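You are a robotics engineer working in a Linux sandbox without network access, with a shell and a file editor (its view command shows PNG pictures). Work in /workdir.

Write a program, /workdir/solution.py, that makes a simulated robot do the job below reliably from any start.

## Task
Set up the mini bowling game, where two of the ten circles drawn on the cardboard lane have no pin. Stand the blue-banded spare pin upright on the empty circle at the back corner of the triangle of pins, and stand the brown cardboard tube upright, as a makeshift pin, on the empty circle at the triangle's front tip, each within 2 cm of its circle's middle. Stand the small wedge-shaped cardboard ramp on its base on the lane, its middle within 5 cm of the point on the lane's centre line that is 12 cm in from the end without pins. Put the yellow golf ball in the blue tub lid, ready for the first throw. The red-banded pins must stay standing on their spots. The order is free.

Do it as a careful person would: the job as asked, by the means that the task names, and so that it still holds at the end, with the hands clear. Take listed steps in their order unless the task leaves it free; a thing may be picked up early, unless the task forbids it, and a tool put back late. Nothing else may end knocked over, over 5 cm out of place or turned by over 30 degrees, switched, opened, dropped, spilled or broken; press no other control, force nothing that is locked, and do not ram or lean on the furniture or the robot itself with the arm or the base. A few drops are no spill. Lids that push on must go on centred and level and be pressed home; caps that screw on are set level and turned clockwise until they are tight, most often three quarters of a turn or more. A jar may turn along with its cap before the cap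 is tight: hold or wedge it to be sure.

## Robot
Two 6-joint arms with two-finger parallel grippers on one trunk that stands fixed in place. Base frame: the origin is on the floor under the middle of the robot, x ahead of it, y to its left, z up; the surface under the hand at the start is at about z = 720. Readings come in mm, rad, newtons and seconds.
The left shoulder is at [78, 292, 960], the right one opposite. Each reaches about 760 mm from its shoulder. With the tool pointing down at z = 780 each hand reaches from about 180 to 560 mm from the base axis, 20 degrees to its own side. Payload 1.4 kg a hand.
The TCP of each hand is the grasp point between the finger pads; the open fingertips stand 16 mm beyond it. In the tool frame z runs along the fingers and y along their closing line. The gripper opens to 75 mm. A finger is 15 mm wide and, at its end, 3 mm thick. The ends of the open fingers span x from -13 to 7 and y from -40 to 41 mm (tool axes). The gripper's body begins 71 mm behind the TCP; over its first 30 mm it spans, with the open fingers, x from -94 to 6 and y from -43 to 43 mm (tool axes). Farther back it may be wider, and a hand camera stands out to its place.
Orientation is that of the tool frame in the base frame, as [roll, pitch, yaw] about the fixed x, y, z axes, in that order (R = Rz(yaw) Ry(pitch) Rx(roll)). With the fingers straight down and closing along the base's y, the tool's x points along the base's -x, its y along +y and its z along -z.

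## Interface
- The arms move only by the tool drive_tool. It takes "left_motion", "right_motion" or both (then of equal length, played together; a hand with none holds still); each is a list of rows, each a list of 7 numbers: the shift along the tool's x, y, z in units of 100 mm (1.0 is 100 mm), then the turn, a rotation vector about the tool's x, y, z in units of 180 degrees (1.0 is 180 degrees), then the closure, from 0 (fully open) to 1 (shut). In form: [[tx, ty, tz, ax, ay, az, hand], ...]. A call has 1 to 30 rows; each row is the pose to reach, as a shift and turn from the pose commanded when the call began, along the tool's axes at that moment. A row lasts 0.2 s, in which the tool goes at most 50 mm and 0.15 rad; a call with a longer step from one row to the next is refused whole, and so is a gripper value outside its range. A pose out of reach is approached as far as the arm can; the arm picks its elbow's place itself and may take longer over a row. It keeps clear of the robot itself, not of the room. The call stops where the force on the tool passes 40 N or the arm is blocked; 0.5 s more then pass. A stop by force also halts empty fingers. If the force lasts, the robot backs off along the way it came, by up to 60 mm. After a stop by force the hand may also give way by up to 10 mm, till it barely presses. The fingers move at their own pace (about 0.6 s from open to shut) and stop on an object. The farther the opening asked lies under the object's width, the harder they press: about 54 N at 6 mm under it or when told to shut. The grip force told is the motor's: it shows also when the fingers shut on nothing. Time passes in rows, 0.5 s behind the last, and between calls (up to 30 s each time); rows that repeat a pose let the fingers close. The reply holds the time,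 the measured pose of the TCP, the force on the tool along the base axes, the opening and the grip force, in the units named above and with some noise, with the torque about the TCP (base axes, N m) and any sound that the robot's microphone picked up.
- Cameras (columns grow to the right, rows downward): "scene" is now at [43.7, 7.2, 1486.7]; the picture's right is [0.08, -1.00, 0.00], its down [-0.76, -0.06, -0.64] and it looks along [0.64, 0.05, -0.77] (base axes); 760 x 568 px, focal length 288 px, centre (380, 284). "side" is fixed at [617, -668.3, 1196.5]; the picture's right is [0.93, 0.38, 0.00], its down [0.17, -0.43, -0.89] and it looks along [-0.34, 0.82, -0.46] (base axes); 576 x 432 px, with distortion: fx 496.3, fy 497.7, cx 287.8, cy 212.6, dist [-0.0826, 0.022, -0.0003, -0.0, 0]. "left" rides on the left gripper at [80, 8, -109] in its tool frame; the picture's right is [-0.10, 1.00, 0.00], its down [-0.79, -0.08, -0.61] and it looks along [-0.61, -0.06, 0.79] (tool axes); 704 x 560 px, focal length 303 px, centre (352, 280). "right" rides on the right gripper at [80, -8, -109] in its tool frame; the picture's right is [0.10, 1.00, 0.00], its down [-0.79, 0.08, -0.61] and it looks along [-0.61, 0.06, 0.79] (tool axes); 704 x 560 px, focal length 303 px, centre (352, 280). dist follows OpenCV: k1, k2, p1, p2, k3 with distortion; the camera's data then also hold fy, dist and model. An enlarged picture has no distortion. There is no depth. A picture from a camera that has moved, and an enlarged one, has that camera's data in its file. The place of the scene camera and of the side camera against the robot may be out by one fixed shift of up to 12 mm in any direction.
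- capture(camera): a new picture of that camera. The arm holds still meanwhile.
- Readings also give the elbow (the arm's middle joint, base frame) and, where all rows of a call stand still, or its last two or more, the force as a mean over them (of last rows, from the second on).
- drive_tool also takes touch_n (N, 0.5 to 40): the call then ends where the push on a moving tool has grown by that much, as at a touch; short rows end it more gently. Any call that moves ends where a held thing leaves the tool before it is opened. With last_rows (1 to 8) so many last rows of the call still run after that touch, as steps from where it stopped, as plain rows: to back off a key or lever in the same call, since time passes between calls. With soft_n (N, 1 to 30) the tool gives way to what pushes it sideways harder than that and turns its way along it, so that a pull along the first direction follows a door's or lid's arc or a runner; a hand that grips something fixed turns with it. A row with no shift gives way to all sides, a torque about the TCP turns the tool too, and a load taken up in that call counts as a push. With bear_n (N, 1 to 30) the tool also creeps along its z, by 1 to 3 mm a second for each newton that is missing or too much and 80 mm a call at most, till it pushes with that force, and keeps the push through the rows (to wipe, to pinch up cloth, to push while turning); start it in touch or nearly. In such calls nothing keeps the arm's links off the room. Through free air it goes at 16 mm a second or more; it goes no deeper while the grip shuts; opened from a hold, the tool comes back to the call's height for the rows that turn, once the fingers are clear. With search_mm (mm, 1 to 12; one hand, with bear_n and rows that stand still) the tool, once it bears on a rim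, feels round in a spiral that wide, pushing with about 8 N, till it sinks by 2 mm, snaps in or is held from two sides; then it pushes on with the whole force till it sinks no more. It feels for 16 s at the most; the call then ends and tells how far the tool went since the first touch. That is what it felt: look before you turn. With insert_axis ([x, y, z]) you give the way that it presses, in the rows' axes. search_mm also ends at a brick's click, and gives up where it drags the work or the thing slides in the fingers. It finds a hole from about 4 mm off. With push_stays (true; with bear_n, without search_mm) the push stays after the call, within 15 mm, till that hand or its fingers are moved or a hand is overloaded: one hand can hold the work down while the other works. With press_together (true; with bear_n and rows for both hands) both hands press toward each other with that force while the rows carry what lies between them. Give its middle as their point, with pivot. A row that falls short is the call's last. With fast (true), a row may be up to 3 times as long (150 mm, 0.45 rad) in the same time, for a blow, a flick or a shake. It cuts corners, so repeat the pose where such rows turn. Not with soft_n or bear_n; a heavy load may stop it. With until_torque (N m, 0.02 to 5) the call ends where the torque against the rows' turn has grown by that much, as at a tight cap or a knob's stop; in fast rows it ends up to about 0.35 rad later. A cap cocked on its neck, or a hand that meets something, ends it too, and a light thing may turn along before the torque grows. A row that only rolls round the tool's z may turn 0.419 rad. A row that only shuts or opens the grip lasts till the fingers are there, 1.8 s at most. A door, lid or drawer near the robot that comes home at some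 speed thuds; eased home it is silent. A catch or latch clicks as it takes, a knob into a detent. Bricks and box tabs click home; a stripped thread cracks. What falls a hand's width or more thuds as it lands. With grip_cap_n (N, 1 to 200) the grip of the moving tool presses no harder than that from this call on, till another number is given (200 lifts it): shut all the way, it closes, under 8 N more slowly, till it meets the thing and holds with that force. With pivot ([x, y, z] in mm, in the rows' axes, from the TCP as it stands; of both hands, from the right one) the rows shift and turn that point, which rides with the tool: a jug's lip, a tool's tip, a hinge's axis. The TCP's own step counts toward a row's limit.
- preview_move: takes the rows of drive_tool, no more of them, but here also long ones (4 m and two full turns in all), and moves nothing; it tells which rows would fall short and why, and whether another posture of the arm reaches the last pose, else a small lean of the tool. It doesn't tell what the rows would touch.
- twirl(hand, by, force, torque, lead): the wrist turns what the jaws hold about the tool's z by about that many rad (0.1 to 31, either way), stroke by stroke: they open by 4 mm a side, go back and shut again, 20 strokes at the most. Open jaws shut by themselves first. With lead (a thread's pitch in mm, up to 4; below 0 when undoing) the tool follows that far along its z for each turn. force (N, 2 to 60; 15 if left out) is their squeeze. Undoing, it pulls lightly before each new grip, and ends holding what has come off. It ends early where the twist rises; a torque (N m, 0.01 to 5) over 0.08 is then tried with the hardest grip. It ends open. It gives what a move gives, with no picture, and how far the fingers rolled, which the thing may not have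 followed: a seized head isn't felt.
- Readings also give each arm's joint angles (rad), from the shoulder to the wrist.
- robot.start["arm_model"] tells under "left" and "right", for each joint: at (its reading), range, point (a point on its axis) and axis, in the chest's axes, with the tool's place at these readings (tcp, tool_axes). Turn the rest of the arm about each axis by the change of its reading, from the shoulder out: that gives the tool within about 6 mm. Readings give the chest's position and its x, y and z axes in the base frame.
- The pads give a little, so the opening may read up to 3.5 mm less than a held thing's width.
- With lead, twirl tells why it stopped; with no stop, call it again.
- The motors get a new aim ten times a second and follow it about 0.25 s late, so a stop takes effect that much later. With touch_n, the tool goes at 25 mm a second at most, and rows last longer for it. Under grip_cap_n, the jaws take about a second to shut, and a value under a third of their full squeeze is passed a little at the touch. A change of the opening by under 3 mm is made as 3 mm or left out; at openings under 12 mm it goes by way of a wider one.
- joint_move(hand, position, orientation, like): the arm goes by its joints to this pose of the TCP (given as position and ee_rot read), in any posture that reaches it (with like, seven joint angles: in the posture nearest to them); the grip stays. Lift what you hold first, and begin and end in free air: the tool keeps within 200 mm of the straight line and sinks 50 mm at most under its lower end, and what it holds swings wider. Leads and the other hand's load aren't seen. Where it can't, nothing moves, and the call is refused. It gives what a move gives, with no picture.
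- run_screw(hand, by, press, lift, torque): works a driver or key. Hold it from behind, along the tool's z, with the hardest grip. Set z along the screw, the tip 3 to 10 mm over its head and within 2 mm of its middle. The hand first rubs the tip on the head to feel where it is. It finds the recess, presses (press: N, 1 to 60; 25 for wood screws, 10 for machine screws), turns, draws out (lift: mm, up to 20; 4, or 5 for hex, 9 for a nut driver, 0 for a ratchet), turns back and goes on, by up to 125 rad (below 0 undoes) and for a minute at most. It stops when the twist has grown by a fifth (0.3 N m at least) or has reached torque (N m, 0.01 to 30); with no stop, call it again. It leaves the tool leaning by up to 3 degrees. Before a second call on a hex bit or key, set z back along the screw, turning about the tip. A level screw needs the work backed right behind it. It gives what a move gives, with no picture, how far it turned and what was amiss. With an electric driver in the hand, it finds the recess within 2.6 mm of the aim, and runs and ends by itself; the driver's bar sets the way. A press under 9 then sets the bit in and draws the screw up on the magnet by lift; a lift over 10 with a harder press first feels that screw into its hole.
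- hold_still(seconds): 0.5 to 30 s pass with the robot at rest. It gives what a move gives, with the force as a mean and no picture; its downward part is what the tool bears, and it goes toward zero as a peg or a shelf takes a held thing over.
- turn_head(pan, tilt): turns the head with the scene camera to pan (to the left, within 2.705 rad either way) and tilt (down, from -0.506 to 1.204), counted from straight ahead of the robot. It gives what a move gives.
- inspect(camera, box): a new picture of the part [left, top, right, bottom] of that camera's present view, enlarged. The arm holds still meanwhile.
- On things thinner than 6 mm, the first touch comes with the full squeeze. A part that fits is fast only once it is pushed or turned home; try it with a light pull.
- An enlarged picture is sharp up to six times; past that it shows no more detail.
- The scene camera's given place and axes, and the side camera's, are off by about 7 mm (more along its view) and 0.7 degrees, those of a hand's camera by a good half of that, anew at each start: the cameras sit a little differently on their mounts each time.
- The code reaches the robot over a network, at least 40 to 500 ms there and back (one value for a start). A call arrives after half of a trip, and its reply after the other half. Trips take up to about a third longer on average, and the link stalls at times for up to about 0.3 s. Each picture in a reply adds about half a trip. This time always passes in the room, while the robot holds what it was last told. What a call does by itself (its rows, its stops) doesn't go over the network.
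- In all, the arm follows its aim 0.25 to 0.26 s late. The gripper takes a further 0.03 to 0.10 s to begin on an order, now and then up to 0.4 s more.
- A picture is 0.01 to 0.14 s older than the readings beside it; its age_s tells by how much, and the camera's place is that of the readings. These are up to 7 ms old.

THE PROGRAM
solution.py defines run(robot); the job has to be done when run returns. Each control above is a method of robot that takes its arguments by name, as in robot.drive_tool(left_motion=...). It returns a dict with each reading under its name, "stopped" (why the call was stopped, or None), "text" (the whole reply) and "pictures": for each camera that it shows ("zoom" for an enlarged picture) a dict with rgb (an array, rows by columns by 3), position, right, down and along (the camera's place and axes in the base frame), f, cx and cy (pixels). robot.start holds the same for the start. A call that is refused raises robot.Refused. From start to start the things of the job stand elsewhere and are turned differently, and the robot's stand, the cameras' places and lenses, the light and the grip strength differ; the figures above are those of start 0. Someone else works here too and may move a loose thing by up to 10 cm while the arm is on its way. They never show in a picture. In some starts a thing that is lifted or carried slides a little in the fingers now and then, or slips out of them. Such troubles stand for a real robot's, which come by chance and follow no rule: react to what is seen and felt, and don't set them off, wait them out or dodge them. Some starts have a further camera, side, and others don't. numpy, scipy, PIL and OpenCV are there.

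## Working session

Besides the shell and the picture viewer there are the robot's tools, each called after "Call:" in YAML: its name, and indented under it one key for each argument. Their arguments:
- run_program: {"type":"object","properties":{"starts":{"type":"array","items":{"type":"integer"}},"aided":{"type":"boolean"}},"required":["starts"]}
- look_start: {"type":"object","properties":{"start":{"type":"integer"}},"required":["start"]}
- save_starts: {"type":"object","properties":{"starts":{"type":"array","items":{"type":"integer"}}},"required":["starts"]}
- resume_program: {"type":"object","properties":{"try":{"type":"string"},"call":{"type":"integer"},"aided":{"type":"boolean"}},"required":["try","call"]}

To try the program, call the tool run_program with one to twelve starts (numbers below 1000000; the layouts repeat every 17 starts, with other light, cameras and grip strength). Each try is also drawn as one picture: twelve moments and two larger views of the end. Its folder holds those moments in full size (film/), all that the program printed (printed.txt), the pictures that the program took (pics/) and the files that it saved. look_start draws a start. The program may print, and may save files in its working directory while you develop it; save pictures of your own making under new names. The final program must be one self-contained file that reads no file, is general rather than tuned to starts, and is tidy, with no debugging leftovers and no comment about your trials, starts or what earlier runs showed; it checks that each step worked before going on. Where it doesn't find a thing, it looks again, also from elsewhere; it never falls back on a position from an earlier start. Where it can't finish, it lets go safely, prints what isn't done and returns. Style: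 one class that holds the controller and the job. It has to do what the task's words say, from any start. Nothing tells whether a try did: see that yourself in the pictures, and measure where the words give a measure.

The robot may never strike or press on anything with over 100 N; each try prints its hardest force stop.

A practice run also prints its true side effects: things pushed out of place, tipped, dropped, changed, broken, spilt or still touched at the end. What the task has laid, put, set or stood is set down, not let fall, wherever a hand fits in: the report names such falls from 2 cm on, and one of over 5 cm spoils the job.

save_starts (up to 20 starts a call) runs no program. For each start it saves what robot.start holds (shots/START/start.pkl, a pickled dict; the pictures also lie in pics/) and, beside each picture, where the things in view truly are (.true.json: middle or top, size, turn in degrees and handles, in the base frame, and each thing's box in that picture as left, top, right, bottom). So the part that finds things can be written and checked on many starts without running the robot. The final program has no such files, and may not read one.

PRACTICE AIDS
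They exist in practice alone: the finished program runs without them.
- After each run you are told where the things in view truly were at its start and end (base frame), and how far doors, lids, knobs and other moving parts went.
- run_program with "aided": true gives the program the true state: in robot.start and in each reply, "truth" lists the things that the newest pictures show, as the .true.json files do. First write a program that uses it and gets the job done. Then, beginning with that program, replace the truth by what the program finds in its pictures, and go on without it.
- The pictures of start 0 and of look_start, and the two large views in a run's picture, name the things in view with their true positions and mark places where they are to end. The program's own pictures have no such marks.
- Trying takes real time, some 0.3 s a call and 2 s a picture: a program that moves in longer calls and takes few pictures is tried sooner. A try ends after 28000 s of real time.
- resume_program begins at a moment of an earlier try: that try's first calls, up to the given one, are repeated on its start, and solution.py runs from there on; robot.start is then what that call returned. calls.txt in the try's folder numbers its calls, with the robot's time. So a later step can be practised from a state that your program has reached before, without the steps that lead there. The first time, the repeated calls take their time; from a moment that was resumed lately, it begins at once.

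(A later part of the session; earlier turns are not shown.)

Call:
run_program:
  starts: [34,36,39,47,49,50,52,60]

```text
start 34: the program ran to its end; ended at 373 s after 186 calls; force stops 0; side effects: spare pin was dropped, not set down; card tube was dropped, not set down; picture: runs/014_start34/film.png
truly, at the start (base frame, mm): blue-banded spare pin middle [392.0, 268.0, 762.0], turned 108.0 degrees; left corner spot top [545.0, 297.0, 723.0], turned 90.0 degrees; cardboard tube middle [400.0, 176.0, 770.0], turned 13.0 degrees; front pin spot top [613.0, 180.0, 723.0], turned 90.0 degrees; small trial ramp middle [430.0, -80.0, 770.0], turned 90.0 degrees; head of the lane top [613.0, -13.0, 723.0], turned 90.0 degrees; golf ball middle [293.0, 181.0, 741.0], turned 108.0 degrees; blue tub lid top [325.0, -93.0, 724.0], turned 1.0 degrees; tub lid middle [325.0, -93.0, 729.0], turned 1.0 degrees; golf ball middle [320.0, -250.0, 741.0], turned 90.0 degrees; tapered cardboard offcut middle [591.0, -164.0, 722.0], turned 170.0 degrees; bowling pin middle [568.0, 258.0, 766.0], turned -70.0 degrees; bowling pin middle [590.0, 297.0, 766.0], turned 50.0 degrees; bowling pin middle [590.0, 219.0, 766.0], turned 170.0 degrees; bowling pin middle [613.0, 258.0, 766.0], turned -110.0 degrees; bowling lane middle [613.0, 120.0, 772.0], turned 90.0 degrees
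truly, at the end (base frame, mm): blue-banded spare pin middle [542.0, 309.0, 766.0], turned 97.0 degrees; left corner spot top [545.0, 297.0, 723.0], turned 90.0 degrees; cardboard tube middle [614.0, 174.0, 773.0], turned 2.0 degrees; front pin spot top [613.0, 180.0, 723.0], turned 90.0 degrees; small trial ramp middle [613.0, -3.0, 774.0], turned 70.0 degrees; head of the lane top [613.0, -13.0, 723.0], turned 90.0 degrees; golf ball middle [321.0, -94.0, 745.0], turned 138.0 degrees; blue tub lid top [325.0, -93.0, 724.0], turned 1.0 degrees; golf ball middle [320.0, -250.0, 741.0], turned 90.0 degrees; tub lid middle [325.0, -93.0, 729.0], turned 1.0 degrees
FAULT slip tube [604. 149. 806.]
While standing the tube on the front circle: it slipped out of the fingers
FAULT slip pin [539. 307. 806.]
While standing the spare pin on the corner circle: it slipped out of the fingers
FAULT slip ball [289. 179. 730.]
The bowling game is set up.

start 36: the program ran to its end; ended at 1119 s after 444 calls; force stops 0; side effects: spare pin was dropped, not set down; picture: runs/014_start36/film.png
truly, at the start (base frame, mm): blue-banded spare pin middle [345.0, 248.0, 762.0], turned -106.0 degrees; cardboard tube middle [354.0, 154.0, 770.0], turned 109.0 degrees; front pin spot top [563.0, 180.0, 723.0], turned 90.0 degrees; small trial ramp middle [395.0, -109.0, 770.0], turned -98.0 degrees; head of the lane top [563.0, -13.0, 723.0], turned 90.0 degrees; golf ball middle [377.0, 67.0, 741.0], turned 140.0 degrees; blue tub lid top [225.0, -84.0, 724.0], turned 88.0 degrees; tub lid middle [225.0, -84.0, 729.0], turned 88.0 degrees; golf ball middle [270.0, -250.0, 741.0], turned 90.0 degrees; bowling pin middle [518.0, 258.0, 766.0], turned -70.0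 degrees; bowling pin middle [540.0, 219.0, 766.0], turned 170.0 degrees; bowling pin middle [540.0, 297.0, 766.0], turned 50.0 degrees; tapered cardboard offcut middle [541.0, -164.0, 722.0], turned 170.0 degrees; bowling pin middle [563.0, 258.0, 766.0], turned -110.0 degrees; bowling pin middle [585.0, 219.0, 766.0], turned 130.0 degrees; bowling pin middle [585.0, 297.0, 766.0], turned 10.0 degrees
truly, at the end (base frame, mm): blue-banded spare pin middle [482.0, 305.0, 766.0], turned -125.0 degrees; left corner spot top [495.0, 297.0, 723.0], turned 90.0 degrees; cardboard tube middle [563.0, 174.0, 773.0], turned 63.0 degrees; front pin spot top [563.0, 180.0, 723.0], turned 90.0 degrees; small trial ramp middle [567.0, -5.0, 774.0], turned -70.0 degrees; head of the lane top [563.0, -13.0, 723.0], turned 90.0 degrees; golf ball middle [225.0, -84.0, 745.0], turned 60.0 degrees; blue tub lid top [225.0, -84.0, 724.0], turned 88.0 degrees; golf ball middle [270.0, -250.0, 741.0], turned 90.0 degrees; tub lid middle [225.0, -84.0, 729.0], turned 88.0 degrees; bowling pin middle [518.0, 258.0, 766.0], turned -70.0 degrees; bowling pin middle [540.0, 297.0, 766.0], turned 50.0 degrees; bowling pin middle [540.0, 219.0, 766.0], turned 170.0 degrees
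FAULT slip tube [362. 147. 735.]
While standing the tube on the front circle: the arm fell short
FAULT move pin [33. 63.  0.]
While standing the spare pin on the corner circle: the pin is no longer where it was
FAULT slip pin [485. 303. 804.]
While standing the spare pin on the corner circle: it slipped out of the fingers
No clear way is found for standing the spare pin on the corner circle.
FAULT move ball [-9. 16.  0.]
While putting the yellow ball in the lid: the ball is no longer where it was
A thing that is needed for standing the spare pin on the corner circle is not seen.
Not done: standing the spare pin on the corner circle.

start 39: the program ran to its end; ended at 739 s after 362 calls; force stops 0; side effects: card tube tipped; picture: runs/014_start39/film.png
truly, at the start (base frame, mm): blue-banded spare pin middle [361.0, 267.0, 762.0], turned 65.0 degrees; left corner spot top [496.0, 297.0, 723.0], turned 90.0 degrees; cardboard tube middle [343.0, 185.0, 770.0], turned -25.0 degrees; front pin spot top [563.0, 180.0, 723.0], turned 90.0 degrees; small trial ramp middle [399.0, 15.0, 770.0], turned 82.0 degrees; head of the lane top [563.0, -13.0, 723.0], turned 90.0 degrees; golf ball middle [213.0, 89.0, 741.0], turned -174.0 degrees; blue tub lid top [243.0, -144.0, 724.0], turned -87.0 degrees; tub lid middle [243.0, -144.0, 729.0], turned -87.0 degrees; bowling pin middle [518.0, 258.0, 766.0], turned -70.0 degrees; golf ball middle [270.0, -250.0, 741.0], turned 90.0 degrees; bowling pin middle [540.0, 219.0, 766.0], turned 170.0 degrees; bowling pin middle [541.0, 297.0, 766.0], turned 50.0 degrees; bowling pin middle [563.0, 258.0, 766.0], turned -110.0 degrees; bowling pin middle [586.0, 219.0, 766.0], turned 130.0 degrees; bowling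 pin middle [586.0, 297.0, 766.0], turned 10.0 degrees
truly, at the end (base frame, mm): blue-banded spare pin middle [497.0, 300.0, 766.0], turned 53.0 degrees; left corner spot top [496.0, 297.0, 723.0], turned 90.0 degrees; cardboard tube middle [565.0, 171.0, 773.0], turned 111.0 degrees; front pin spot top [563.0, 180.0, 723.0], turned 90.0 degrees; small trial ramp middle [566.0, -6.0, 774.0], turned 78.0 degrees; head of the lane top [563.0, -13.0, 723.0], turned 90.0 degrees; golf ball middle [242.0, -144.0, 745.0], turned -26.0 degrees; blue tub lid top [243.0, -144.0, 724.0], turned -87.0 degrees; golf ball middle [270.0, -250.0, 741.0], turned 90.0 degrees; tub lid middle [243.0, -144.0, 729.0], turned -87.0 degrees; bowling pin middle [518.0, 258.0, 766.0], turned -70.0 degrees; bowling pin middle [541.0, 297.0, 766.0], turned 50.0 degrees
While standing the ramp on the head of the lane: the ramp is no longer where it was
FAULT slip ramp [366. -56. 748.]
While standing the ramp on the head of the lane: the arm fell short
While setting it aside: the arm fell short
While lowering it: the arm was stopped (stopped in row 4 (right hand): the force on the tool changed by as much as was asked; the commanded pose now lies on the row's line, as far along as the tool got)
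FAULT slip tube [493. 150. 805.]
While standing the tube on the front circle: it slipped out of the fingers
FAULT move pin [-80. -41.   0.]
While standing the spare pin on the corner circle: the pin is no longer where it was
FAULT move ball [87. 45.  0.]
FAULT move lid [ 5. 33.  0.]
While putting the yellow ball in the lid: the ball is no longer where it was
FAULT slip ball [225.  82. 755.]
While putting the yellow ball in the lid: it slipped out of the fingers
The bowling game is set up.

start 47: the program ran to its end; ended at 629 s after 300 calls; force stops 0; side effects: none; picture: runs/014_start47/film.png
truly, at the start (base frame, mm): blue-banded spare pin middle [429.0, 324.0, 762.0], turned 146.0 degrees; left corner spot top [595.0, 347.0, 723.0], turned 90.0 degrees; cardboard tube middle [448.0, 246.0, 770.0], turned 48.0 degrees; front pin spot top [663.0, 230.0, 723.0], turned 90.0 degrees; small trial ramp middle [506.0, -103.0, 770.0], turned -94.0 degrees; head of the lane top [663.0, 37.0, 723.0], turned 90.0 degrees; golf ball middle [316.0, 192.0, 741.0], turned 87.0 degrees; blue tub lid top [344.0, -26.0, 724.0], turned 103.0 degrees; tub lid middle [344.0, -26.0, 729.0], turned 103.0 degrees; golf ball middle [370.0, -200.0, 741.0], turned 90.0 degrees; bowling pin middle [618.0, 308.0, 766.0], turned -70.0 degrees; bowling pin middle [640.0, 269.0, 766.0], turned 170.0 degrees; bowling pin middle [640.0, 347.0, 766.0], turned 50.0 degrees; bowling pin middle [663.0, 308.0, 766.0], turned -110.0 degrees; bowling lane middle [663.0, 170.0, 772.0], turned 90.0 degrees; bowling pin middle [685.0, 269.0, 766.0], turned 130.0 degrees
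truly, at the end (base frame, mm): blue-banded spare pin middle [597.0, 352.0, 766.0], turned 147.0 degrees; cardboard tube middle [663.0, 222.0, 773.0], turned 48.0 degrees; front pin spot top [664.0, 230.0, 723.0], turned 90.0 degrees; small trial ramp middle [671.0, 47.0, 774.0], turned -59.0 degrees; head of the lane top [664.0, 37.0, 723.0], turned 90.0 degrees; golf ball middle [343.0, -25.0, 745.0], turned 87.0 degrees; blue tub lid top [344.0, -26.0, 724.0], turned 103.0 degrees; golf ball middle [370.0, -200.0, 741.0], turned 90.0 degrees; tub lid middle [344.0, -26.0, 729.0], turned 103.0 degrees
FAULT move ramp [-16. -44.   0.]
While standing the ramp on the head of the lane: the hand camera's picture does not match the map
FAULT slip ramp [586.   5. 790.]
While standing the ramp on the head of the lane: the arm fell short
While setting it aside: the arm fell short
While lowering it: the arm was stopped (stopped in row 1 (left hand): the force on the tool changed by as much as was asked; the commanded pose now lies on the row's line, as far along as the tool got)
FAULT move pin [ 13. -36.   0.]
While standing the spare pin on the corner circle: the pin is no longer where it was
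While standing the spare pin on the corner circle: the ramp seems to have moved
FAULT move ball [  7. -34.   0.]
While putting the yellow ball in the lid: the ball is no longer where it was
The bowling game is set up.

start 49: the program ran to its end; ended at 420 s after 213 calls; force stops 0; side effects: none; picture: runs/014_start49/film.png
truly, at the start (base frame, mm): blue-banded spare pin middle [335.0, 274.0, 762.0], turned 107.0 degrees; left corner spot top [495.0, 297.0, 723.0], turned 90.0 degrees; cardboard tube middle [316.0, 151.0, 770.0], turned 134.0 degrees; front pin spot top [563.0, 180.0, 723.0], turned 90.0 degrees; small trial ramp middle [404.0, -173.0, 770.0], turned 91.0 degrees; head of the lane top [563.0, -13.0, 723.0], turned 90.0 degrees; golf ball middle [231.0, 134.0, 741.0], turned 167.0 degrees; blue tub lid top [247.0, -132.0, 724.0], turned -114.0 degrees; tub lid middle [247.0, -132.0, 729.0], turned -114.0 degrees; bowling pin middle [518.0, 258.0, 766.0], turned -70.0 degrees; bowling pin middle [540.0, 219.0, 766.0], turned 170.0 degrees; golf ball middle [270.0, -250.0, 741.0], turned 90.0 degrees; bowling pin middle [540.0, 297.0, 766.0], turned 50.0 degrees; bowling pin middle [563.0, 258.0, 766.0], turned -110.0 degrees; bowling pin middle [585.0, 219.0, 766.0], turned 130.0 degrees; bowling lane middle [563.0, 120.0, 772.0], turned 90.0 degrees
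truly, at the end (base frame, mm): blue-banded spare pin middle [496.0, 300.0, 766.0], turned 95.0 degrees; left corner spot top [496.0, 297.0, 723.0], turned 90.0 degrees; cardboard tube middle [563.0, 171.0, 773.0], turned 103.0 degrees; front pin spot top [563.0, 180.0, 723.0], turned 90.0 degrees; small trial ramp middle [563.0, -4.0, 774.0], turned 70.0 degrees; head of the lane top [563.0, -13.0, 723.0], turned 90.0 degrees; golf ball middle [248.0, -134.0, 745.0], turned -123.0 degrees; blue tub lid top [247.0, -132.0, 724.0], turned -114.0 degrees; golf ball middle [270.0, -250.0, 741.0], turned 90.0 degrees; tub lid middle [247.0, -132.0, 729.0], turned -114.0 degrees; bowling pin middle [518.0, 258.0, 766.0], turned -70.0 degrees; bowling pin middle [541.0, 297.0, 766.0], turned 50.0 degrees
FAULT move ramp [-2. 86.  0.]
While standing the ramp on the head of the lane: the ramp is no longer where it was
FAULT move ball [76. 36.  0.]
FAULT move lid [54. 56.  0.]
While putting the yellow ball in the lid: the lid seems to have moved
The bowling game is set up.

start 50: the program ran to its end; ended at 452 s after 248 calls; force stops 0; side effects: spare pin tipped; spare pin was dropped, not set down; picture: runs/014_start50/film.png
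truly, at the start (base frame, mm): blue-banded spare pin middle [410.0, 306.0, 762.0], turned -41.0 degrees; left corner spot top [595.0, 347.0, 723.0], turned 90.0 degrees; cardboard tube middle [398.0, 200.0, 770.0], turned -80.0 degrees; front pin spot top [663.0, 230.0, 723.0], turned 90.0 degrees; small trial ramp middle [496.0, 53.0, 770.0], turned 82.0 degrees; head of the lane top [663.0, 37.0, 723.0], turned 90.0 degrees; golf ball middle [409.0, 60.0, 741.0], turned -79.0 degrees; blue tub lid top [341.0, -100.0, 724.0], turned 178.0 degrees; tub lid middle [341.0, -100.0, 729.0], turned 178.0 degrees; bowling pin middle [618.0, 308.0, 766.0], turned -70.0 degrees; golf ball middle [370.0, -200.0, 741.0], turned 90.0 degrees; bowling pin middle [640.0, 269.0, 766.0], turned 170.0 degrees; bowling pin middle [640.0, 347.0, 766.0], turned 50.0 degrees; bowling pin middle [663.0, 308.0, 766.0], turned -110.0 degrees; bowling pin middle [685.0, 269.0, 766.0], turned 130.0 degrees; bowling pin middle [685.0, 347.0, 766.0], turned 10.0 degrees
truly, at the end (base frame, mm): blue-banded spare pin middle [471.0, 262.0, 735.0], turned -154.0 degrees; left corner spot top [595.0, 347.0, 723.0], turned 90.0 degrees; cardboard tube middle [664.0, 222.0, 773.0], turned -91.0 degrees; front pin spot top [663.0, 230.0, 723.0], turned 90.0 degrees; small trial ramp middle [666.0, 43.0, 774.0], turned 49.0 degrees; head of the lane top [663.0, 37.0, 723.0], turned 90.0 degrees; golf ball middle [338.0, -102.0, 745.0], turned -39.0 degrees; blue tub lid top [341.0, -100.0, 724.0], turned 178.0 degrees; golf ball middle [370.0, -200.0, 741.0], turned 90.0 degrees; tub lid middle [341.0, -100.0, 729.0], turned 178.0 degrees
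While standing the ramp on the head of the lane: the ramp is no longer where it was
While standing the tube on the front circle: the ramp seems to have moved
FAULT slip tube [499. 197. 804.]
While standing the tube on the front circle: it slipped out of the fingers
FAULT slip pin [492. 329. 805.]
While standing the spare pin on the corner circle: it slipped out of the fingers
No clear way is found for standing the spare pin on the corner circle.
No clear way is found for standing the spare pin on the corner circle.
Not done: standing the spare pin on the corner circle.

start 52: the program ran to its end; ended at 503 s after 262 calls; force stops 0; side effects: spare pin was dropped, not set down; picture: runs/014_start52/film.png
truly, at the start (base frame, mm): blue-banded spare pin middle [367.0, 243.0, 762.0], turned 81.0 degrees; cardboard tube middle [364.0, 159.0, 770.0], turned 15.0 degrees; front pin spot top [613.0, 180.0, 723.0], turned 90.0 degrees; small trial ramp middle [447.0, -70.0, 770.0], turned -86.0 degrees; head of the lane top [613.0, -13.0, 723.0], turned 90.0 degrees; golf ball middle [355.0, 42.0, 741.0], turned 90.0 degrees; blue tub lid top [338.0, -148.0, 724.0], turned -4.0 degrees; bowling pin middle [568.0, 258.0, 766.0], turned -70.0 degrees; tub lid middle [338.0, -148.0, 729.0], turned -4.0 degrees; bowling pin middle [590.0, 219.0, 766.0], turned 170.0 degrees; bowling pin middle [590.0, 297.0, 766.0], turned 50.0 degrees; golf ball middle [320.0, -250.0, 741.0], turned 90.0 degrees; bowling pin middle [613.0, 258.0, 766.0], turned -110.0 degrees; bowling lane middle [613.0, 120.0, 772.0], turned 90.0 degrees; bowling pin middle [635.0, 219.0, 766.0], turned 130.0 degrees; bowling pin middle [635.0, 297.0, 766.0], turned 10.0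 degrees
truly, at the end (base frame, mm): blue-banded spare pin middle [542.0, 306.0, 766.0], turned 82.0 degrees; left corner spot top [545.0, 297.0, 723.0], turned 90.0 degrees; cardboard tube middle [616.0, 171.0, 773.0], turned 24.0 degrees; front pin spot top [613.0, 180.0, 723.0], turned 90.0 degrees; small trial ramp middle [616.0, -5.0, 774.0], turned -70.0 degrees; head of the lane top [613.0, -13.0, 723.0], turned 90.0 degrees; golf ball middle [335.0, -148.0, 745.0], turned 90.0 degrees; blue tub lid top [338.0, -148.0, 724.0], turned -4.0 degrees; golf ball middle [320.0, -250.0, 741.0], turned 90.0 degrees; tub lid middle [338.0, -148.0, 729.0], turned -4.0 degrees
FAULT slip ramp [439. -73. 729.]
While standing the ramp on the head of the lane: the arm fell short
While standing the ramp on the head of the lane: the ramp is no longer where it was
FAULT slip pin [540. 304. 805.]
While standing the spare pin on the corner circle: it slipped out of the fingers
FAULT move ball [-46.  66.   0.]
While putting the yellow ball in the lid: the ball is no longer where it was
FAULT slip ball [348.  -5. 754.]
While putting the yellow ball in the lid: it slipped out of the fingers
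The bowling game is set up.

start 60: the program ran to its end; ended at 572 s after 249 calls; force stops 0; side effects: none; picture: runs/014_start60/film.png
truly, at the start (base frame, mm): blue-banded spare pin middle [311.0, 319.0, 762.0], turned 23.0 degrees; cardboard tube middle [317.0, 209.0, 770.0], turned -40.0 degrees; front pin spot top [563.0, 230.0, 723.0], turned 90.0 degrees; small trial ramp middle [380.0, -91.0, 770.0], turned 108.0 degrees; head of the lane top [563.0, 37.0, 723.0], turned 90.0 degrees; golf ball middle [230.0, 141.0, 741.0], turned -66.0 degrees; blue tub lid top [233.0, -57.0, 724.0], turned 1.0 degrees; tub lid middle [233.0, -57.0, 729.0], turned 1.0 degrees; golf ball middle [270.0, -200.0, 741.0], turned 90.0 degrees; bowling pin middle [518.0, 308.0, 766.0], turned -70.0 degrees; bowling pin middle [540.0, 269.0, 766.0], turned 170.0 degrees; tapered cardboard offcut middle [541.0, -114.0, 722.0], turned 170.0 degrees; bowling pin middle [540.0, 347.0, 766.0], turned 50.0 degrees; bowling pin middle [563.0, 308.0, 766.0], turned -110.0 degrees; bowling pin middle [585.0, 269.0, 766.0], turned 130.0 degrees; bowling lane middle [563.0, 170.0, 772.0], turned 90.0 degrees
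truly, at the end (base frame, mm): blue-banded spare pin middle [496.0, 352.0, 766.0], turned 22.0 degrees; cardboard tube middle [566.0, 222.0, 773.0], turned -91.0 degrees; front pin spot top [563.0, 230.0, 723.0], turned 90.0 degrees; small trial ramp middle [565.0, 47.0, 774.0], turned 80.0 degrees; head of the lane top [563.0, 37.0, 723.0], turned 90.0 degrees; golf ball middle [233.0, -61.0, 745.0], turned -55.0 degrees; blue tub lid top [233.0, -57.0, 724.0], turned 1.0 degrees; golf ball middle [270.0, -200.0, 741.0], turned 90.0 degrees; tub lid middle [233.0, -57.0, 729.0], turned 1.0 degrees; bowling pin middle [518.0, 308.0, 766.0], turned -70.0 degrees; bowling pin middle [540.0, 347.0, 766.0], turned 50.0 degrees; bowling pin middle [540.0, 269.0, 766.0], turned 170.0 degrees
FAULT slip ramp [524.  13. 790.]
While standing the ramp on the head of the lane: it slipped out of the fingers
FAULT slip tube [326. 213. 779.]
While standing the tube on the front circle: it slipped out of the fingers
FAULT move ball [ 26. -13.   0.]
FAULT move lid [ 4. 77.  0.]
While putting the yellow ball in the lid: the lid seems to have moved
The bowling game is set up.
```

```bash
cd /workdir && ls && wc -l src/* && cat build.sh && cat src/a_geometry.py
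```

```text
__pycache__
build.sh
dev
pics
runs
shots
solution.py
src
start0
  353 src/a_geometry.py
  331 src/b_vision.py
  186 src/c_arm.py
  176 src/d_plan.py
  471 src/e_job.py
 1517 total
#!/bin/bash
cd /workdir
cat src/a_geometry.py src/b_vision.py src/c_arm.py src/d_plan.py src/e_job.py > solution.py
[ "$1" = final ] || cat dev/tail.py >> solution.py
python -m py_compile solution.py && wc -l solution.py
"""Sets up the mini bowling game: spare pin, cardboard tube, ramp and golf ball.

The things are known by their shapes.  Their outlines are fitted to the head camera's pictures to
map the table, and to the hand cameras' pictures to learn where the fingers truly are and how a
thing sits in them.  Lengths are in mm; a pose is a 4 x 4 matrix; a twist is a shift and a rotation
vector.  The map's frame is the base frame as the head camera sees it.
"""
from functools import lru_cache
from itertools import product
from types import SimpleNamespace as Record

import cv2
import numpy as np
from numpy.linalg import inv, norm
from scipy.linalg import block_diag
from scipy.spatial import cKDTree

TABLE = 720.0
X, Y, Z = np.eye(3)
CARD, YELLOW, BLUE, RED, WHITE = range(5)
DIRECTIONS = 8


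# ---------------------------------------------------------------- poses

def unit(v):
    return v / np.maximum(norm(v, axis=-1, keepdims=True), 1e-9)


def rotation(vector):
    return cv2.Rodrigues(np.asarray(vector, float))[0]


def rotation_vector(matrix):
    axis = (matrix - matrix.T)[[2, 0, 1], [1, 2, 0]] / 2
    angle = np.arctan2(norm(axis), (np.trace(matrix) - 1) / 2)
    return unit(axis) * angle if angle < 3 else cv2.Rodrigues(matrix)[0].ravel()


def nearest_rotation(matrix):
    left, _, right = np.linalg.svd(matrix)
    return left @ right


def turn(axis, degrees):
    return rotation(axis * np.radians(degrees))


def pose(place=(0, 0, 0), axes=np.eye(3)):
    matrix = np.eye(4)
    matrix[:3, :3], matrix[:3, 3] = axes, place
    return matrix


def hand_pose(place, heading, tilt, roll=0):
    """Fingers down, then swung by `tilt` degrees toward `heading` and by `roll` to its left."""
    return pose(place, turn(Z, heading) @ turn(X, roll) @ turn(Y, 180 - tilt))


def placed(frame, points):
    return np.asarray(points, float) @ frame[:3, :3].T + frame[:3, 3]


def placed_each(frames, points):
    return points @ frames[:, :3, :3].transpose(0, 2, 1) + frames[:, None, :3, 3]


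def shifted(frame, shift):
    return pose(frame[:3, 3] + shift, frame[:3, :3])


def motion(twist, pivot):
    """The rigid motion that turns about `pivot` and then shifts."""
    axes = rotation(twist[3:])
    return pose(pivot + twist[:3] - axes @ pivot, axes)


def twisted(frame, twist):
    return motion(twist, frame[:3, 3]) @ frame


def twist_between(start, end):
    return np.r_[end[:3, 3] - start[:3, 3], rotation_vector(end[:3, :3] @ start[:3, :3].T)]


def bearing(vector):
    return np.degrees(np.arctan2(vector[1], vector[0]))


def lean(frame):
    """Degrees between a pose's z axis and the vertical."""
    return np.degrees(np.arccos(np.clip(frame[2, 2], -1, 1)))


def spread(millimetres, degrees, axes=np.eye(3)):
    """Covariance of a twist, from its deviations along and about the given axes."""
    deviation = np.r_[np.ones(3) * millimetres, np.radians(np.ones(3) * degrees)]
    root = block_diag(axes, axes) * np.maximum(deviation, 1e-4)
    return root @ root.T


# ---------------------------------------------------------------- shapes
# A shape has edges (rows: point, step along the edge, direction of the darker side or zeros),
# a skin (rows: point, colour), and flat faces or a profile of revolution that hide other things.
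# A round shape also has a side (points with their normals), from which its silhouette follows.
# Its blur tells how far (mm) an edge may seem to lie from its place.

def line(start, end, step=3.0, darker=(0, 0, 0)):
    start, end = np.array(start, float), np.array(end, float)
    count = max(1, round(norm(end - start) / step))
    stride = np.tile((end - start) / count, (count, 1))
    return np.c_[start + stride * (np.arange(count)[:, None] + 0.5), stride, 0 * stride + darker]


def ring(radius, centre, darker=0, step=2.5):
    count = max(6, round(2 * np.pi * radius / step))
    angle = np.arange(count) * 2 * np.pi / count
    out = np.c_[np.cos(angle), np.sin(angle), 0 * angle]
    along = np.cross(Z, out) * 2 * np.pi * radius / count
    return np.c_[out * radius + centre, along, np.tile(Z * darker, (count, 1))]


def face_points(face, step):
    """Points all over a flat convex polygon."""
    points = []
    for second, third in zip(face[1:-1], face[2:]):
        if norm(np.cross(second - face[0], third - face[0])) > 0:
            count = int(max(norm(second - face[0]), norm(third - face[0])) / step) + 2
            for share in np.linspace(0, 1, count):
                ends = face[0] + share * (np.array([second, third]) - face[0])
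                points.append(np.linspace(*ends, int(norm(ends[1] - ends[0]) / step) + 2))
    return thinned(np.vstack(points), step)


def thinned(points, step):
    cells = np.round(points[:, :3] / (0.8 * step)).astype(int)
    return points[np.sort(np.unique(cells, axis=0, return_index=True)[1])]


def slabs(parts, marks=()):
    """A cardboard shape from convex polygons, each drawn out along a vector."""
    faces, edges = [], list(marks)
    for corners, depth in parts:
        front = np.array(corners, float)
        back = front + depth
        faces += [front, back]
        for i in range(len(front)):
            faces.append(np.array([front[i - 1], front[i], back[i], back[i - 1]]))
            edges += [line(front[i - 1], front[i]), line(back[i - 1], back[i])]
    skin = np.vstack([face_points(face, 4) for face in faces])
    return Record(faces=faces, profile=None, side=None, edges=np.vstack(edges), colour=CARD,
                  skin=np.c_[skin, np.full(len(skin), CARD)], blur=0.6)


def lathe(profile, rims, colour, bands=(), band_colour=None, floor=None, blur=0.6):
    """A shape of revolution from (radius, height) pairs; with a floor it is an open dish."""
    profile = np.array(profile, float)

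    def circle(height, **options):
        return ring(np.interp(height, *profile.T[::-1]), Z * height, **options)

    corners = np.insert(profile, 1, 0, axis=1)
    meridian = np.vstack([line(a, b, 2) for a, b in zip(corners, corners[1:])])
    meridian = np.stack([meridian[:, :3], unit(np.cross(Y, meridian[:, 3:6]))], axis=1)
    side = np.vstack([meridian @ turn(Z, angle) for angle in range(0, 360, 5)])
    edges = [ring(radius, Z * height) for radius, height in rims] + [np.zeros((0, 9))]
    heights = np.linspace(0, profile[-1, 1], int(profile[-1, 1] / 4) + 2)
    skin = [(circle(z, step=4), colour) for z in heights
            if not any(low - 3 < z < high + 3 for low, high in bands)]
    for low, high in bands:
        edges += [circle(low, darker=1), circle(high, darker=-1)]
        skin.append((circle((low + high) / 2, step=1), band_colour))
    if floor is not None:
        skin += [(ring(r, Z * floor, step=5), colour) for r in np.arange(3, profile[0, 0], 5)]
    return Record(faces=[], profile=profile if floor is None else None, side=side,
                  edges=np.vstack(edges), colour=colour, blur=blur,
                  skin=np.vstack([np.c_[rows[:, :3], np.full(len(rows), c)] for rows, c in skin]))


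def pin_shape(band_colour):
    profile = [(12.6, 0), (14.6, 6), (15.2, 20), (15.2, 43), (13.4, 52), (10.8, 59), (7.8, 67),
               (9.6, 73.5), (9.1, 85)]
    return lathe(profile, [(12.6, 0), (9.1, 85)], WHITE, [(33.5, 36.3), (38.6, 41.4)], band_colour)


def arc(radius, centre, degrees):
    """Part of a profile: a circle from its lowest point on."""
    angle = np.radians(np.arange(1, degrees, 5))
    return radius * np.c_[np.sin(angle), -np.cos(angle)] + centre


def ball_shape(colour):
    return lathe(arc(BALL_RADIUS - 0.2, (0, BALL_RADIUS), 180), [], colour, blur=1.5)


def lid_shape():
    rim = [(54.5, 17)]
    return lathe([*arc(1, (51.3, 1), 82), *rim], rim, BLUE, floor=LID_FLOOR, blur=0.9)


def lane_shape():
    """Its x axis points toward the pins."""
    def wall(y):
        return [(-245, y, 0), (245, y, 0), (245, y, 60), (27, y, 60), (-245, y, 27)]

    back = [(245, -105, 0), (245, 105, 0), (245, 105, 105), (245, -105, 105)]
    floor = [(-245, -102, 0), (242, -102, 0), (242, 102, 0), (-245, 102, 0)]
    marks = [line((-18, -99, LANE_FLOOR), (-18, 99, LANE_FLOOR))]
    marks += [ring(10.8, SPOTS[i]) for i in (FRONT_SPOT, *CORNER_SPOTS)]
    return slabs([(wall(-105), 3 * Y), (wall(105), -3 * Y), (back, -3 * X),
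                  (floor, LANE_FLOOR * Z)], marks)


def ramp_shape():
    """Its x axis points toward the low end."""
    def cheek(y):
        return [(-105, y, 0), (105, y, 0), (105, y, 12), (-105, y, 100.5)]

    wedge = [(-102.5, -25.5, 0), (105, -25.5, 0), (105, -25.5, 3), (-102.5, -25.5, 86)]
    return slabs([(cheek(-28.5), 3 * Y), (cheek(28.5), -3 * Y), (wedge, 51 * Y)])


BALL_RADIUS = 21.3
LANE_FLOOR = 3.0
LID_FLOOR = 3.0
SPOTS = np.array([(60 + 39 * row, 45 * (column - row / 2), LANE_FLOOR)
                  for row in range(4) for column in range(row + 1)])
FRONT_SPOT, CORNER_SPOTS = 0, (6, 9)
RAMP_SPOT = np.array([-245 + 120, 0, LANE_FLOOR])
SHAPES = {
    "lane": lane_shape(),
    "red pin": pin_shape(RED),
    "pin": pin_shape(BLUE),
    "tube": lathe([(21.3, 0), (21.3, 99.6)], [(21.3, 0), (21.3, 99.6), (20, 99.6)], CARD),
    "ramp": ramp_shape(),
    "ball": ball_shape(YELLOW),
    "white ball": ball_shape(WHITE),
    "lid": lid_shape(),
}

# A finger in the tool frame, as sections: z, x of its back edge, thickness.
FINGER_FRONT = 6.5
FINGER = np.array([(14.8, -2, 2.6), (13, -6, 2.9), (7, -11.5, 3.8), (0, -17.7, 5.1),
                   (-10, -23, 7), (-20, -29, 10.8), (-33, -39, 16), (-50, -62, 23),
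                   (-58, -94, 24), (-71, -94, 24)])
# The robot's own front beam, which overhangs the table's near edge: ranges of x, y and z.
BEAM = (60, 170), (-430, 430), (790, 854)


def finger_outline(opening):
    """The edges of both fingers that the hand camera sees against the table."""
    edges = []
    for side in (-1, 1):
        outer = [(FINGER_FRONT, side * (opening / 2 + t), z) for z, _, t in FINGER[:8]]
        inner = [(x, side * opening / 2, z) for z, x, _ in FINGER[:7]]
        for corners, darker in ((outer, -side * Y), (inner, side * Y)):
            edges += [line(a, b, 1, darker) for a, b in zip(corners, corners[1:])]
        edges.append(line(outer[0], (FINGER_FRONT, *inner[0][1:]), 1, -Z))
    return Record(faces=[], profile=None, side=None, edges=np.vstack(edges), colour=None,
                  skin=np.zeros((0, 4)), blur=0.6)


def rectangle(x, y, z):
    return np.array([(x[0], y[0], z), (x[1], y[0], z), (x[1], y[1], z), (x[0], y[1], z)], float)


def gripper_blocks(opening):
    """Fingers and gripper body as pairs of rectangles, each pair bounding a convex block."""
    blocks = [(rectangle((-94, 7), (-50, 50), -60), rectangle((-94, 7), (-50, 50), -101))]
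    for side in (-1, 1):
        sections = [rectangle((x, FINGER_FRONT), side * (opening / 2 + np.array([0, t])), z)
                    for z, x, t in FINGER]
        blocks += zip(sections, sections[1:])
    return blocks


@lru_cache(maxsize=None)
def hand_points(opening):
    """Points on the gripper, the wrist and the hand camera, in the tool frame."""
    points = [line(*pair, 5)[:, :3] for a, b in gripper_blocks(opening)
              for section in np.linspace(a, b, int(norm(a[0] - b[0]) / 6) + 2)
              for pair in zip(section, np.roll(section, 1, axis=0))]
    points += [ring(33, (-44, 0, z), step=10)[:, :3] for z in range(-200, -100, 10)]
    points += [ring(22, (86, 0, z), step=6)[:, :3] for z in (-132, -124, -116, -108, -100)]
    points.append(line((-10, 0, -117), (86, 0, -117), 6)[:, :3])
    return thinned(np.vstack(points), 4)


def body(kind, frame):
    return Record(kind=kind, shape=SHAPES[kind], pose=frame)


def skin_of(thing):
    return placed(thing.pose, thing.shape.skin[:, :3])


def centre_of(thing):
    return skin_of(thing).mean(0)


def outline(shape, eye):
    """A shape's edges, with its silhouette as seen from `eye` (in the shape's frame)."""
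    if shape.side is None:
        return shape.edges
    points, normals = shape.side.transpose(1, 0, 2)
    rays = unit(points - eye)
    rows = np.c_[rays * norm(eye), points, 2 * np.cross(normals, rays), 0 * points]
    return np.vstack([shape.edges, thinned(rows[np.abs((rays * normals).sum(1)) < 0.06], 2.5)[:, 3:]])


def hidden_by(shape, eye, points):
    """Which points the shape hides from `eye` (all in the shape's frame)."""
    distance, rays = norm(points - eye, axis=1), unit(points - eye)
    hidden = np.zeros(len(points), bool)
    for face in shape.faces:
        normal = unit(np.cross(face[1] - face[0], face[2] - face[1]))
        reach = (face[0] - eye) @ normal / (rays @ normal + 1e-12)
        near = np.flatnonzero((reach > 0) & (reach < distance - 0.7) & ~hidden)
        inward = unit(np.cross(normal, np.roll(face, -1, axis=0) - face))
        hits = eye + rays[near] * reach[near, None]
        hidden[near] = (hits @ inward.T - (face * inward).sum(1) > -0.02).all(1)
    if shape.profile is not None:
        radii, heights = shape.profile.T
        middle = Z * heights[-1] / 2 - eye
        closest = rays @ middle
        chord = radii.max() ** 2 + heights[-1] ** 2 / 4 - middle @ middle + closest ** 2
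        near = np.flatnonzero(chord > 0)
        enter = closest[near] - np.sqrt(chord[near])
        leave = np.minimum(2 * closest[near] - enter, distance[near] - 1)
        hits = eye + rays[near, None] * np.linspace(enter, leave, 32).T[..., None]
        bound = np.interp(hits[..., 2], heights, radii - 0.5, left=0, right=0)
        hidden[near] = (leave > enter) & (norm(hits[..., :2], axis=2) < bound).any(1)
    return hidden


def resting_poses(kind):
    """The ways in which a thing can rest on a level top at the origin, the usual one first."""
    if kind in ("lane", "ramp"):
        step = 5 if kind == "lane" else 7.5
        return [[pose(axes=turn(Z, yaw)) for yaw in np.arange(0, 360, step)]]
    ways = [[pose()]]
    if kind in ("pin", "tube"):
        radius, height = SHAPES[kind].profile.max(0)
        lying = pose((-height / 2, 0, radius), turn(Y, 90))
        ways.append([pose(axes=turn(Z, yaw)) @ lying
                     for yaw in range(0, 360 if kind == "pin" else 180, 12)])
    return ways


def table_places(step):
    return np.array(list(product(range(150, 860, step), range(-450, 520, step), [TABLE])))
```

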